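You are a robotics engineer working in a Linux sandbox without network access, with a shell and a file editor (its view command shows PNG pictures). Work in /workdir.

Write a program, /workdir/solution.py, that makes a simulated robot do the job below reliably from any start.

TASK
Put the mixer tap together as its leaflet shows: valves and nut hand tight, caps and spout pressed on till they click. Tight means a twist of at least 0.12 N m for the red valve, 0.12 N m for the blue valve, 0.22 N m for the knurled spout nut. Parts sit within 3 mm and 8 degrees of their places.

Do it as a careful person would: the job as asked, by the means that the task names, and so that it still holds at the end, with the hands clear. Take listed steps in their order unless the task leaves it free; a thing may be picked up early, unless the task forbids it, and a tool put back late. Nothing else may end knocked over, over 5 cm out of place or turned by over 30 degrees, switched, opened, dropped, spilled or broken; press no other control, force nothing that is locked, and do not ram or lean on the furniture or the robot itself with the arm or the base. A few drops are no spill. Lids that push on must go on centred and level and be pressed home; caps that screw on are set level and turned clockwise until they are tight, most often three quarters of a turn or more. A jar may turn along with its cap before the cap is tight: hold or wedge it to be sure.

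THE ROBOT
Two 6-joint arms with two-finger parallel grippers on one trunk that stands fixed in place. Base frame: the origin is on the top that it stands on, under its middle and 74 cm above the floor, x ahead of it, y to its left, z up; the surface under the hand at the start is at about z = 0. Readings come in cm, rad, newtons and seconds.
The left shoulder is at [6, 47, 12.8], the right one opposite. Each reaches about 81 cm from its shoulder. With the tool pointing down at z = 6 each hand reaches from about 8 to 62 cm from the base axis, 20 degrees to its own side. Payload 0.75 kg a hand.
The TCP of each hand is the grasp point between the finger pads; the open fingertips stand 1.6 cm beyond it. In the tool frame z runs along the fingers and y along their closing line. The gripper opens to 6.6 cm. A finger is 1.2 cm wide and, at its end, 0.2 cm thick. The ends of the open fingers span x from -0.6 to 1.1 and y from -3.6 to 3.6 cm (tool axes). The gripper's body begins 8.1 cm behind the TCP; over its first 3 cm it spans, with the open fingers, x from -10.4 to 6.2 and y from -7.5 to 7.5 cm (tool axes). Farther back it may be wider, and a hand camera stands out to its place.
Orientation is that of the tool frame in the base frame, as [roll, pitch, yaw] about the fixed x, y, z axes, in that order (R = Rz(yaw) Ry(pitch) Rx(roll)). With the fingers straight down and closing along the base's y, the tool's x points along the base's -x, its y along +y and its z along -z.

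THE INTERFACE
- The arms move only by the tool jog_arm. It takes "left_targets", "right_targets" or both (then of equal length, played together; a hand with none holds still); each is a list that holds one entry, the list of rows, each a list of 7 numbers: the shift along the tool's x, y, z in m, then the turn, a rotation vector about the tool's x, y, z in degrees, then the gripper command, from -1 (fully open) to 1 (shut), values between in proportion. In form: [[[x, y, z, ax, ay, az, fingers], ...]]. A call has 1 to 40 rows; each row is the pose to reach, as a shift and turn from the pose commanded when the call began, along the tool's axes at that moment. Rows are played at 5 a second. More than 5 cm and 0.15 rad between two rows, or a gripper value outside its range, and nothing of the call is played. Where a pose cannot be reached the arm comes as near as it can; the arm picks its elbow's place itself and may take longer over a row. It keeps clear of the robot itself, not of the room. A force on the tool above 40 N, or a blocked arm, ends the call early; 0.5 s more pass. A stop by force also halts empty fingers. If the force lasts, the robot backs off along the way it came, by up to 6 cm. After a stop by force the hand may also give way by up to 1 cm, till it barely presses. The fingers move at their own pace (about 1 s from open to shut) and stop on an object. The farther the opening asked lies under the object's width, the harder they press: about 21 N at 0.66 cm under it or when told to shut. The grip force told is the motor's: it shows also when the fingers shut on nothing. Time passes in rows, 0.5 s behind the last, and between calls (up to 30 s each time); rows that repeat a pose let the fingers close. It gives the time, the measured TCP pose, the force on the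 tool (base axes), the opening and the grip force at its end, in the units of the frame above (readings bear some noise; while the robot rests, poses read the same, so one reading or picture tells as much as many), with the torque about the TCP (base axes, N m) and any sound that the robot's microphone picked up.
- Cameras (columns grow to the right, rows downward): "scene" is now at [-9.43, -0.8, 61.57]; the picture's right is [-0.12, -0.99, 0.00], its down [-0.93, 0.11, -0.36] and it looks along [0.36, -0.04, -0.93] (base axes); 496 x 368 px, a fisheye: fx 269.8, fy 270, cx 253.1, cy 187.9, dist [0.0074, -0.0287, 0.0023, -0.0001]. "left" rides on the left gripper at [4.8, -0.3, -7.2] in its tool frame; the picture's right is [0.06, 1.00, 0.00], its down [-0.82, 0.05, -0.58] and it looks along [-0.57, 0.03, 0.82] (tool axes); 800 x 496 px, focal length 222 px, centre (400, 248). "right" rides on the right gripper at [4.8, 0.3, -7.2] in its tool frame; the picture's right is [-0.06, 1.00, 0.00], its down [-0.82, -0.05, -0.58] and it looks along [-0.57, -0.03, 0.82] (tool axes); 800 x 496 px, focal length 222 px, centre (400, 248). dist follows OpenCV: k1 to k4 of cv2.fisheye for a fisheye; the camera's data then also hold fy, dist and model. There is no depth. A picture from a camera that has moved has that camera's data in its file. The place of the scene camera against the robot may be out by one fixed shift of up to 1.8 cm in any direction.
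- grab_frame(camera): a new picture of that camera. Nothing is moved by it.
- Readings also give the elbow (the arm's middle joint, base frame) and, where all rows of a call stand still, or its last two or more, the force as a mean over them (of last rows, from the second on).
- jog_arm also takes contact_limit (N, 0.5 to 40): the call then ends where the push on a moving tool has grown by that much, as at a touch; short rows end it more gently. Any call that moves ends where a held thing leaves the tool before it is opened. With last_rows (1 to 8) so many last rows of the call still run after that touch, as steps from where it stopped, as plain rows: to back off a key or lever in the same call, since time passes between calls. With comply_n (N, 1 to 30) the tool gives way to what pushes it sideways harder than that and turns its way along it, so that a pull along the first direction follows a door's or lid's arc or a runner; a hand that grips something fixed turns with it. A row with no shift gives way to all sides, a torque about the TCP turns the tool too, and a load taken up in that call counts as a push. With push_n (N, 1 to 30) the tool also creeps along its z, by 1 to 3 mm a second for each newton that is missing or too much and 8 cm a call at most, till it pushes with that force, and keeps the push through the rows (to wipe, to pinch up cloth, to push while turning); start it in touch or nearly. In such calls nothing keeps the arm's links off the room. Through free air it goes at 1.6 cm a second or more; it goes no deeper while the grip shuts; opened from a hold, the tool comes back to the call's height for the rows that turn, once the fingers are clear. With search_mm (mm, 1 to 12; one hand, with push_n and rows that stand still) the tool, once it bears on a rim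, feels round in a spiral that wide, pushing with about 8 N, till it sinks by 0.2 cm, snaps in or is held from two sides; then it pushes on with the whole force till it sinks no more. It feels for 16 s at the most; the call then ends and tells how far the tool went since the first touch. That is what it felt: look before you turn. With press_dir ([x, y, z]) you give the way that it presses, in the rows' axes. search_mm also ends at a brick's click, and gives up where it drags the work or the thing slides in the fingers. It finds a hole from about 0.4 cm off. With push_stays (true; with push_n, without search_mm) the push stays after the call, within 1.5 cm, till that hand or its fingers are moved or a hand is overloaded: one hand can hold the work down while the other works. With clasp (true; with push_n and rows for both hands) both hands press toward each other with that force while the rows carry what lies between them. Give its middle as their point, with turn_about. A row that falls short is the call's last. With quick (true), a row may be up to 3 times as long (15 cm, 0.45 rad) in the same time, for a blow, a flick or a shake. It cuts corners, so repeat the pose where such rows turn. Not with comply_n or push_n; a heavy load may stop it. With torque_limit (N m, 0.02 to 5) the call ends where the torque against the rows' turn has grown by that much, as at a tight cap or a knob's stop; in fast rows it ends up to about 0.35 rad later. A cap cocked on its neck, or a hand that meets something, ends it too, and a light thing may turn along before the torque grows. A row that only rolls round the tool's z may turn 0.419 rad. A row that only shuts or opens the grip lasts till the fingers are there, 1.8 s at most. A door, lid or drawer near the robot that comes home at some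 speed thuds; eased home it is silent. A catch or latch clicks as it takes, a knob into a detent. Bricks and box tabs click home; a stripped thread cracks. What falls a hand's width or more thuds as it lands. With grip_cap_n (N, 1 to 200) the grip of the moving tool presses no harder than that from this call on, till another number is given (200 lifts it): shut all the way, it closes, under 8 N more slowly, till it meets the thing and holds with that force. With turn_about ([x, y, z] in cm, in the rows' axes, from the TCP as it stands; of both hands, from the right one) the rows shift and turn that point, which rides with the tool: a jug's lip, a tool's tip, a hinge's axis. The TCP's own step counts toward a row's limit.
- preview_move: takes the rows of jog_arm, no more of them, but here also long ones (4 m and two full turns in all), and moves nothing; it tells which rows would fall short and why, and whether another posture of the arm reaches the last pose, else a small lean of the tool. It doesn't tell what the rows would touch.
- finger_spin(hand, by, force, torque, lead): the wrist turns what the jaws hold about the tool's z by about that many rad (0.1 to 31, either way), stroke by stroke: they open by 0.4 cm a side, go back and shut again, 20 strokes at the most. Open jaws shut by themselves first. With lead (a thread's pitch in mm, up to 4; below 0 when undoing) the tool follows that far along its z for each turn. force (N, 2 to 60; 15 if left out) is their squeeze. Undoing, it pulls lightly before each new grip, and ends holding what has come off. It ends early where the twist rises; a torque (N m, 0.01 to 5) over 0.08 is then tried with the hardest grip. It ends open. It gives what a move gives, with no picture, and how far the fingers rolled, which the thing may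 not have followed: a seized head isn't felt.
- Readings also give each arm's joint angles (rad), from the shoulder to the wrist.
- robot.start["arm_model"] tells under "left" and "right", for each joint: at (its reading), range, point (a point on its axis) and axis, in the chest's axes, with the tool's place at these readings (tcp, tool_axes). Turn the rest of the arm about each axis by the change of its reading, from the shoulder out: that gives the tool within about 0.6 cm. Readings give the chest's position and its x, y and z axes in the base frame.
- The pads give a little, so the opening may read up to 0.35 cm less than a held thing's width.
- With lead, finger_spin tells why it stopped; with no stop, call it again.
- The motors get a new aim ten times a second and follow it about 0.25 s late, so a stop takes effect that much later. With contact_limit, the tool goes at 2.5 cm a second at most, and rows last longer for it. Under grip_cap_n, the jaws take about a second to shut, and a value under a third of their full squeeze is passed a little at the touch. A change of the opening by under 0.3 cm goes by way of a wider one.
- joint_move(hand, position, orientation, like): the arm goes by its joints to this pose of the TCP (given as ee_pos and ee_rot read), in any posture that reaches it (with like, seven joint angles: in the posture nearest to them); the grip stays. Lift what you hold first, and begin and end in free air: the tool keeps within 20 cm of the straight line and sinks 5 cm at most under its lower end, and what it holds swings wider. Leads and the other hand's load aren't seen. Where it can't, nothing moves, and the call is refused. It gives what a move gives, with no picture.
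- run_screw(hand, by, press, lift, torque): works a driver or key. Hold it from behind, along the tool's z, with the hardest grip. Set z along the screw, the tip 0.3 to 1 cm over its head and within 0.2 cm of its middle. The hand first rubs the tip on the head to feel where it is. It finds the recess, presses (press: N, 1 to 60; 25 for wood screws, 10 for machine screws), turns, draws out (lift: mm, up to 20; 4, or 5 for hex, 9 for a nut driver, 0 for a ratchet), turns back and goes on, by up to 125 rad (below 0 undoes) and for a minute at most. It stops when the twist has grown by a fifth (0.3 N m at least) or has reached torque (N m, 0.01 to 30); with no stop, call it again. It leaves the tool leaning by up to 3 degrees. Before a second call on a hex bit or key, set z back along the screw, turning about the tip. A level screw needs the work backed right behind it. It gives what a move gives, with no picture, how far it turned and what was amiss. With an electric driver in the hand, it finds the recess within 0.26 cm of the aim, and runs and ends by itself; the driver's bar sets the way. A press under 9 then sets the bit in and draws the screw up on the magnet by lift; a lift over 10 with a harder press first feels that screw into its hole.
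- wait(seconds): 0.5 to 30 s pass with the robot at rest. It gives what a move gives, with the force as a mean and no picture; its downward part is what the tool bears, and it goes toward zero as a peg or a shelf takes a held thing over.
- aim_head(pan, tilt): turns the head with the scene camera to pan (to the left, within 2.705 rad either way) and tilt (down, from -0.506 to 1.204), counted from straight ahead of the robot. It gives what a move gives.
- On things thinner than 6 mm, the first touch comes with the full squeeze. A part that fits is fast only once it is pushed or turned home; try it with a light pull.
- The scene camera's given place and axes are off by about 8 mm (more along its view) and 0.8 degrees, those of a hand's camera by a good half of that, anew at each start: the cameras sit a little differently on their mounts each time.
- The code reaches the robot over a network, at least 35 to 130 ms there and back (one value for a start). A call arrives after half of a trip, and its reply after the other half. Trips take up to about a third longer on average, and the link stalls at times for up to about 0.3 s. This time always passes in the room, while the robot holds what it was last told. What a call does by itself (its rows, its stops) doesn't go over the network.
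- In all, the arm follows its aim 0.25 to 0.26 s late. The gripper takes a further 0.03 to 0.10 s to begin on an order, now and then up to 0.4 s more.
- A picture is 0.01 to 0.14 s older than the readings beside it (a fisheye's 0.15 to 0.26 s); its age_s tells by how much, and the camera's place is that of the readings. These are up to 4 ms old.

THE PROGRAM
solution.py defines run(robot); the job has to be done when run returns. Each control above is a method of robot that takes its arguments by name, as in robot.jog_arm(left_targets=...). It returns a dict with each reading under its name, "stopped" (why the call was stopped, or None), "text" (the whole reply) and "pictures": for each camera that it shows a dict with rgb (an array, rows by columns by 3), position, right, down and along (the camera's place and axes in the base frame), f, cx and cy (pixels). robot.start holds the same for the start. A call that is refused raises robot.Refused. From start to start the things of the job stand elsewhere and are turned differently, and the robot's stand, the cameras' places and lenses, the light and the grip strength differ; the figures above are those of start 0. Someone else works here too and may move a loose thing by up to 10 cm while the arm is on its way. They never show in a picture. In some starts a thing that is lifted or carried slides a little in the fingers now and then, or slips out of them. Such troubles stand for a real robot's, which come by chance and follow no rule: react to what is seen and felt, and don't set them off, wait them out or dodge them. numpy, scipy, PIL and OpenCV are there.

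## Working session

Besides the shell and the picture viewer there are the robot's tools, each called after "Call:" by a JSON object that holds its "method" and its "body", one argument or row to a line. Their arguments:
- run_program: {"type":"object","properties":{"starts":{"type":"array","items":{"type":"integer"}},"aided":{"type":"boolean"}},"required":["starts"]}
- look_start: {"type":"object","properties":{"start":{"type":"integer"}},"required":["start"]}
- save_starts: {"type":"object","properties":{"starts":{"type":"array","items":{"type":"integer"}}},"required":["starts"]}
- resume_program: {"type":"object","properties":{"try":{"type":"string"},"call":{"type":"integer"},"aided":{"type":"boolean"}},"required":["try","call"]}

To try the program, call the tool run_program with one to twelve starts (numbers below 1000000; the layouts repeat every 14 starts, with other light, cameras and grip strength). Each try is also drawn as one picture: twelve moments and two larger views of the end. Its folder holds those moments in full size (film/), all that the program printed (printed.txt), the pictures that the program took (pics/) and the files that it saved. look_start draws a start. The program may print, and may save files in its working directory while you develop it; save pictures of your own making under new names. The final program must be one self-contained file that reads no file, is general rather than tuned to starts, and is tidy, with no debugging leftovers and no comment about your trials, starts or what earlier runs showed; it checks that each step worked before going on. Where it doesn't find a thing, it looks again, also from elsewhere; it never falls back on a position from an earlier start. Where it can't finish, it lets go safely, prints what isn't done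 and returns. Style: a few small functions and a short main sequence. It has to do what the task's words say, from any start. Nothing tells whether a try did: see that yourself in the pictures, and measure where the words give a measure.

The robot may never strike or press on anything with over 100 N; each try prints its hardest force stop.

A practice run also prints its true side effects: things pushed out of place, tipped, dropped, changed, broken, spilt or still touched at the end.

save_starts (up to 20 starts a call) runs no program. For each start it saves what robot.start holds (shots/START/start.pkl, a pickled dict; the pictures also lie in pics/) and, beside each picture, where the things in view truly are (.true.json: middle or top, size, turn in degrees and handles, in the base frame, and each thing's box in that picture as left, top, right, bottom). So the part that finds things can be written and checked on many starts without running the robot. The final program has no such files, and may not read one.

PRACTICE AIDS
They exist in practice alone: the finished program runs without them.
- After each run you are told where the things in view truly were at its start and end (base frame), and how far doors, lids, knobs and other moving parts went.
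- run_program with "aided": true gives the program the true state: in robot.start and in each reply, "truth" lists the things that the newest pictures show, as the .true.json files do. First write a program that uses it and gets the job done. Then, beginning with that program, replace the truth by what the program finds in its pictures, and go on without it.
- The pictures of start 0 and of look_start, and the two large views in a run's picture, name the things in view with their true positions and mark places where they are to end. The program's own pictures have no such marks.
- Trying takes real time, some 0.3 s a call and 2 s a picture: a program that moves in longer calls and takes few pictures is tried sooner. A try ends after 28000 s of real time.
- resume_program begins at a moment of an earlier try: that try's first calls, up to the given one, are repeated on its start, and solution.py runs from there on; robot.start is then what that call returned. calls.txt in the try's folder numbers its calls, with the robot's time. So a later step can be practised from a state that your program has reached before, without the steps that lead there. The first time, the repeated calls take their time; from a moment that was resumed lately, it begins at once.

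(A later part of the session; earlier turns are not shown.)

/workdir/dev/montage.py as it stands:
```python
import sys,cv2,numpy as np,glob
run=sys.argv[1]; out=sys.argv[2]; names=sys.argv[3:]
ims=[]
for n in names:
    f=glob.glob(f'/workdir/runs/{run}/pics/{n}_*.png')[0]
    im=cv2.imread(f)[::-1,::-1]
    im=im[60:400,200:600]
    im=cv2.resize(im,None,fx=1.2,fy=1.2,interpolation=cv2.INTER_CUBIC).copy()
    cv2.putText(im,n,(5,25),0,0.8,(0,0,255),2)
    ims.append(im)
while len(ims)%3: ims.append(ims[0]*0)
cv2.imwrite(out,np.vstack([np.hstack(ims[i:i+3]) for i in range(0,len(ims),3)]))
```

View /workdir/tmp/m1.png

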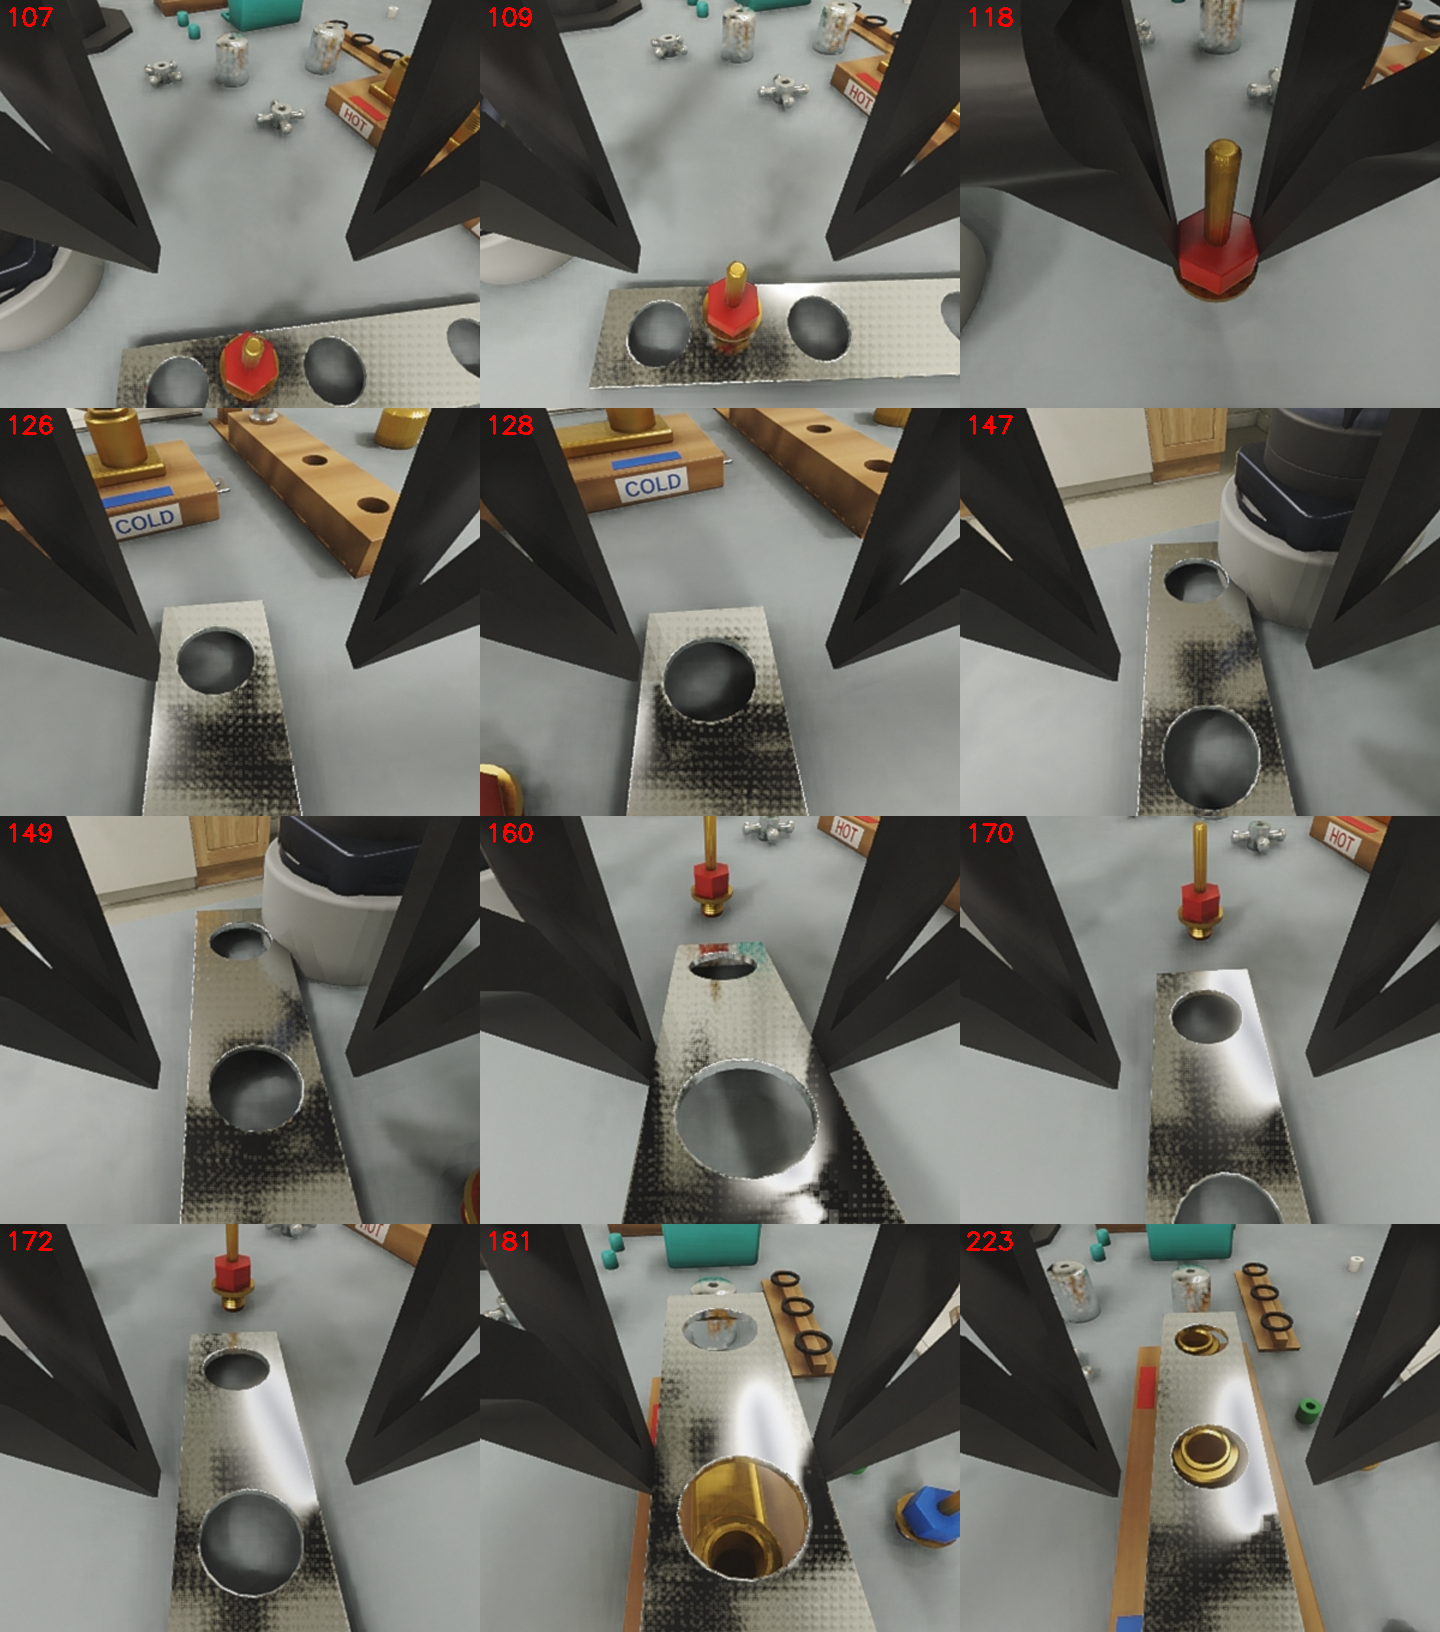

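```bash
cd /workdir; grep -n "TROUBLE.*\(cap\|handle\) did not go in\|TROUBLE.*does not sit" runs/02[012]_start*/notes.txt | cut -c1-130; f=$(grep -l "cap did not go in" runs/021_start*/notes.txt | head -1); grep "cap+9" $f | cut -c1-170 | head -48
```

```text
runs/020_start28/notes.txt:83:175 282s limiter+0: TROUBLE the flow limiter does not sit on its place
runs/020_start28/notes.txt:361:732 1146s cap+9: TROUBLE the red index cap did not go in
runs/020_start30/notes.txt:355:813 1283s handle-9: TROUBLE the cross handle did not go in
runs/020_start30/notes.txt:397:941 1453s handle-9: TROUBLE the cross handle did not go in
runs/020_start30/notes.txt:438:1072 1622s handle-9: TROUBLE the cross handle did not go in
runs/020_start30/notes.txt:477:1203 1793s handle-9: TROUBLE the cross handle did not go in
runs/020_start30/notes.txt:646:1602 2360s spout+0: TROUBLE the spout does not sit on its place
runs/020_start33/notes.txt:99:245 404s seat-9: TROUBLE the valve seat does not sit on its place
runs/020_start34/notes.txt:68:158 271s seat-9: TROUBLE the valve seat does not sit on its place
runs/020_start37/notes.txt:85:178 281s limiter+0: TROUBLE the flow limiter does not sit on its place
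runs/020_start37/notes.txt:338:696 1087s cap+9: TROUBLE the red index cap did not go in
runs/020_start40/notes.txt:287:600 957s handle+9: TROUBLE the cross handle does not sit on its place
runs/020_start40/notes.txt:326:715 1110s handle+9: TROUBLE the cross handle did not go in
runs/020_start40/notes.txt:364:842 1275s handle+9: TROUBLE the cross handle did not go in
runs/020_start40/notes.txt:402:971 1440s handle+9: TROUBLE the cross handle did not go in
runs/020_start40/notes.txt:440:1091 1595s handle+9: TROUBLE the cross handle did not go in
runs/020_start40/notes.txt:512:1314 1883s handle+9: TROUBLE the cross handle did not go in
runs/020_start40/notes.txt:545:1428 2034s handle+9: TROUBLE the cross handle did not go in
runs/020_start41/notes.txt:87:180 291s limiter+0: TROUBLE the flow limiter does not sit on its place
runs/021_start46/notes.txt:326:672 1085s cap+9: TROUBLE the red index cap did not go in
runs/021_start52/notes.txt:341:730 1216s cap+9: TROUBLE the red index cap did not go in
runs/022_start54/notes.txt:422:952 1562s cap+9: TROUBLE the red index cap did not go in
runs/022_start62/notes.txt:391:858 1452s cap+9: TROUBLE the red index cap did not go in
runs/022_start64/notes.txt:375:3232 5782s spout+0: TROUBLE the spout does not sit on its place
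runs/022_start65/notes.txt:65:176 319s plate+0: TROUBLE the cover plate does not sit on its place
runs/022_start65/notes.txt:84:214 382s plate+0: TROUBLE the cover plate does not sit on its place
648 1036s cap+9: STEP red index cap 9.00
648 1036s cap+9: LEG 3.49 right [16.13 -30.70 -0.01] 20.00
651 1044s cap+9: located 0.75 [0.06 -0.04 0.08]
653 1045s cap+9: located 0.65 [-0.03 0.03 -0.05]
657 1050s cap+9: down [-0.17 0.12 0.05] [2.60 0.50 2.60]
658 1052s cap+9: width 2.05
658 1052s cap+9: grip 2.05 [-0.27 0.00 -0.05]
664 1071s cap+9: hold 0.74 29 [-0.01 -0.00 0.00 0.02 -0.09 0.01] | true [-1.90 -1.20 13.10] tilt 1 yaw -136.00
664 1071s cap+9: tap 0.48 314 [0.11 0.06 0.21]
667 1075s cap+9: hop [-0.09 0.09 11.41] | true [0.00 0.10 11.50] tilt 1 yaw -135.00
668 1077s cap+9: press  | true [0.10 0.10 10.70] tilt 17 yaw -132.00
669 1080s cap+9: press  | true [0.10 0.10 10.70] tilt 13 yaw -131.00
670 1082s cap+9: press  | true [0.10 0.10 10.70] tilt 11 yaw -131.00
672 1085s cap+9: TROUBLE the red index cap did not go in
675 1092s cap+9: hold 0.73 30 [-0.05 0.00 -0.10 -0.00 0.70 -0.00] | true [-12.10 -3.80 1.80] tilt 12 yaw 108.00
681 1101s cap+9: LEG 3.35 right [-11.98 -12.90 0.00] 20.00
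683 1103s cap+9: located 0.72 [-0.02 -0.01 0.07]
685 1105s cap+9: located 0.75 [0.01 -0.01 0.03]
689 1109s cap+9: down [-0.07 0.11 0.06] [-2.90 -5.80 1.10]
690 1110s cap+9: width 2.04
690 1110s cap+9: grip 2.04 [0.14 0.00 0.13]
694 1121s cap+9: hold 0.65 28 [-0.03 0.01 -0.00 -0.01 -0.28 -0.00] | true [-0.40 -2.60 12.80] tilt 1 yaw -88.00
694 1121s cap+9: tap 0.51 465 [0.09 0.12 0.00]
698 1127s cap+9: hop [0.15 0.14 11.67] | true [0.30 0.20 11.60] tilt 1 yaw -88.00
702 1132s cap+9: hop [-0.16 -0.03 11.52] | true [0.00 0.00 11.40] tilt 1 yaw -88.00
706 1137s cap+9: hop [-0.06 -0.03 11.33] | true [0.10 0.00 11.30] tilt 1 yaw -87.00
707 1139s cap+9: press snap | true [0.00 0.00 10.80] tilt 0 yaw -87.00
712 1146s cap+9: tap 0.45 689 [0.09 0.21 0.02]
714 1147s cap+9: tap 0.45 729 [0.05 0.13 0.03]
714 1147s cap+9: seen 0.58 [-0.04 -0.03 0.04 -0.04 0.09 -0.00] | true [0.00 0.00 10.90] tilt 0 yaw -87.00
```

```bash
cd /workdir; ls runs/024_start115/pics | grep png | awk -F_ '$1>195 && $1<342' | tr '\n' ' '; python dev/montage.py 024_start115 tmp/m1.png 201 213 225 240 254 270 285 300 309; grep "limiter+0" runs/020_start{28,37,41}/notes.txt | cut -d: -f2- | cut -c1-150 | grep -v "tap 0\|bore" | head -90
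```

```text
201_right.png 211_right.png 213_right.png 215_right.png 217_right.png 223_right.png 225_right.png 238_left.png 241_left.png 252_left.png 254_left.png 268_right.png 270_right.png 283_left.png 285_left.png 297_right.png 300_right.png 310_right.png 317_right.png 319_right.png 327_right.png 337_right.png 339_right.png 149 254s limiter+0: STEP flow limiter 0.00
149 254s limiter+0: LEG 1.28 right [-10.14 10.51 0.11] 0.01
151 258s limiter+0: located 0.67 [0.04 0.07 0.10]
153 260s limiter+0: located 0.62 [-0.00 -0.01 -0.08]
157 264s limiter+0: down [-0.02 0.00 0.01] [0.20 2.90 2.90]
158 265s limiter+0: width 1.59
158 265s limiter+0: grip 1.59 [-0.03 0.00 -0.05]
161 270s limiter+0: hold 0.62 50 [-0.03 0.02 0.07 -0.02 -0.59 0.00] | true [1.40 2.10 8.30] tilt 0 yaw 104.00
165 275s limiter+0: hop [0.01 -0.05 6.18] | true [0.00 -0.10 6.30] tilt 0 yaw 105.00
171 280s limiter+0: seen 0.36 [0.02 0.28 2.16 -0.27 -0.09 -0.00] | true [0.10 0.10 5.40] tilt 25 yaw 115.00
175 282s limiter+0: seen 0.53 [0.01 -0.12 2.18 -22.90 0.28 0.05] | true [0.10 0.10 5.40] tilt 25 yaw 115.00
175 282s limiter+0: TROUBLE the flow limiter does not sit on its place
177 286s limiter+0: LEG 2.60 right [-0.04 -0.11 5.78] 53.02
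177 286s limiter+0: to table 2.24 right [-15.06 -9.02 0.07] 5.02
179 289s limiter+0: located 0.58 [0.06 -0.01 0.02]
181 291s limiter+0: located 0.64 [-0.07 -0.04 0.11]
185 295s limiter+0: down [-0.13 0.13 0.01] [-0.40 0.20 2.40]
186 296s limiter+0: width 2.45
186 296s limiter+0: TROUBLE the fingers missed the flow limiter
188 300s limiter+0: LEG 3.06 right [-0.06 -0.16 5.91] 59.05
188 300s limiter+0: to table 2.57 left [-15.00 -9.00 0.00] 0.00
192 311s limiter+0: located 0.64 [-0.09 -0.21 0.04]
195 314s limiter+0: located 0.66 [0.05 0.07 0.04]
199 318s limiter+0: down [-0.05 -0.07 0.01] [0.10 -0.10 1.80]
200 319s limiter+0: width 2.41
200 319s limiter+0: TROUBLE the fingers missed the flow limiter
202 322s limiter+0: LEG 3.30 left [-0.10 -0.30 5.99] 10.37
202 322s limiter+0: to table 3.13 left [-15.00 -9.00 0.00] 0.00
205 331s limiter+0: located 0.58 [-0.07 0.03 0.04]
207 332s limiter+0: located 0.68 [-0.01 0.04 0.09]
211 337s limiter+0: down [0.12 -0.02 -0.06] [1.10 -0.60 1.80]
212 338s limiter+0: width 2.28
212 338s limiter+0: TROUBLE the fingers missed the flow limiter
214 341s limiter+0: LEG 2.56 right [-0.18 -0.23 6.12] 48.59
214 341s limiter+0: to table 1.92 right [-15.00 -8.92 0.10] 6.59
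219 356s limiter+0: located 0.63 [0.03 0.15 -0.05]
221 358s limiter+0: located 0.68 [0.02 -0.03 0.02]
225 363s limiter+0: down [-0.02 0.02 -0.08] [0.00 -0.50 2.00]
226 364s limiter+0: width 1.59
226 364s limiter+0: grip 1.59 [-0.04 0.00 -0.08]
230 372s limiter+0: hold 0.58 49 [-0.04 0.03 0.10 -0.03 1.17 -0.03] | true [-15.10 0.00 2.00] tilt 6 yaw -12.00
236 380s limiter+0: located 0.69 [0.03 0.01 0.10]
238 382s limiter+0: located 0.69 [0.01 -0.01 0.04]
242 386s limiter+0: down [-0.08 -0.00 0.02] [-0.20 1.10 3.70]
243 387s limiter+0: width 1.58
243 387s limiter+0: grip 1.58 [-0.03 0.00 -0.02]
246 393s limiter+0: hold 0.63 49 [-0.02 -0.00 0.09 -0.00 -0.75 -0.00] | true [2.50 0.30 8.30] tilt 1 yaw -70.00
250 398s limiter+0: hop [0.13 -0.03 6.20] | true [0.10 0.00 6.10] tilt 1 yaw -69.00
256 403s limiter+0: seen 0.23 [0.02 0.04 2.82 0.42 -0.12 -0.00] | true [-0.10 0.00 3.60] tilt 0 yaw -60.00
151 252s limiter+0: STEP flow limiter 0.00
151 252s limiter+0: LEG 2.34 right [15.27 5.08 0.14] 18.00
153 255s limiter+0: located 0.70 [0.09 0.16 -0.01]
155 257s limiter+0: located 0.63 [0.03 0.03 -0.19]
159 262s limiter+0: down [-0.06 0.02 -0.04] [1.70 1.90 2.20]
160 263s limiter+0: width 1.57
160 263s limiter+0: grip 1.57 [-0.08 0.00 -0.12]
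164 268s limiter+0: hold 0.72 48 [-0.04 0.00 0.03 0.02 -0.44 -0.01] | true [1.60 1.90 8.70] tilt 1 yaw 84.00
168 274s limiter+0: hop [-0.04 -0.08 6.21] | true [0.00 -0.20 6.30] tilt 0 yaw 84.00
174 278s limiter+0: seen 0.34 [-0.03 -0.02 2.81 -2.63 0.31 0.00] | true [0.00 0.10 5.40] tilt 26 yaw 90.00
178 281s limiter+0: seen 0.57 [-0.20 -0.07 2.26 -16.38 18.26 -0.89] | true [0.00 0.10 5.40] tilt 26 yaw 90.00
178 281s limiter+0: TROUBLE the flow limiter does not sit on its place
180 285s limiter+0: LEG 2.90 right [-0.17 -0.12 5.86] 24.66
180 285s limiter+0: to table 2.11 right [-15.00 -8.00 0.00] 0.00
182 287s limiter+0: located 0.62 [0.02 0.05 0.03]
184 289s limiter+0: located 0.55 [0.01 0.00 0.03]
188 294s limiter+0: down [0.08 -0.02 0.18] [1.30 1.80 2.10]
189 295s limiter+0: width 1.61
189 295s limiter+0: grip 1.61 [0.01 0.00 0.12]
192 300s limiter+0: hold 0.65 50 [0.02 0.00 0.08 0.01 0.17 -0.01] | true [-15.00 0.90 2.20] tilt 2 yaw 104.00
198 308s limiter+0: located 0.68 [-0.09 -0.03 0.04]
200 309s limiter+0: located 0.70 [0.01 -0.00 0.05]
204 314s limiter+0: down [0.09 -0.16 0.18] [0.50 1.80 2.50]
205 315s limiter+0: width 1.62
205 315s limiter+0: grip 1.62 [-0.16 0.00 0.13]
208 320s limiter+0: hold 0.66 47 [0.01 0.01 0.11 0.03 -0.70 -0.00] | true [2.70 0.60 8.40] tilt 0 yaw 43.00
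211 324s limiter+0: hop [-0.13 0.01 6.17] | true [-0.10 0.00 6.10] tilt 1 yaw 44.00
218 330s limiter+0: seen 0.20 [-0.08 -0.10 2.18 -0.05 -0.07 0.00] | true [0.00 0.00 3.60] tilt 0 yaw 48.00
152 256s limiter+0: STEP flow limiter 0.00
152 256s limiter+0: LEG 2.46 left [1.67 21.19 -0.03] 18.00
155 265s limiter+0: located 0.69 [-0.00 -0.02 0.00]
157 267s limiter+0: located 0.69 [0.01 -0.02 -0.05]
161 271s limiter+0: down [0.02 0.05 -0.05] [-0.40 0.80 1.40]
162 273s limiter+0: width 1.57
162 273s limiter+0: grip 1.57 [-0.24 0.00 -0.14]
165 278s limiter+0: hold 0.67 43 [-0.06 0.02 0.05 0.00 -0.16 -0.01] | true [1.10 -2.10 8.50] tilt 0 yaw 74.00
170 284s limiter+0: hop [0.07 -0.04 6.16] | true [0.00 0.10 6.30] tilt 1 yaw 74.00
176 289s limiter+0: seen 0.38 [-0.10 0.04 2.73 0.05 0.47 -0.00] | true [0.10 0.00 5.40] tilt 26 yaw 60.00
180 291s limiter+0: seen 0.46 [-0.19 0.02 2.25 13.53 20.82 0.23] | true [0.10 0.00 5.40] tilt 26 yaw 60.00
180 291s limiter+0: TROUBLE the flow limiter does not sit on its place
182 295s limiter+0: LEG 2.03 right [-0.18 0.07 5.85] 24.96Traceback (most recent call last):
  File "/workdir/dev/montage.py", line 5, in <module>
    f=glob.glob(f'/workdir/runs/{run}/pics/{n}_*.png')[0]
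      ~~~~~~~~~~~~~~~~~~~~~~~~~~~~~~~~~~~~~~~~~~~~~~~~^^^
IndexError: list index out of range
```

```bash
cd /workdir && cmp solution.py runs/024_start112/solution.py && echo same && wc -l solution.py && ls runs | tail -20
```

```text
same
1695 solution.py
023_start104
023_start105
023_start106
023_start107
023_start108
023_start109
023_start110
023_start111
024_start112
024_start113
024_start114
024_start115
024_start116
024_start117
024_start118
024_start119
024_start120
024_start121
024_start122
024_start123
```

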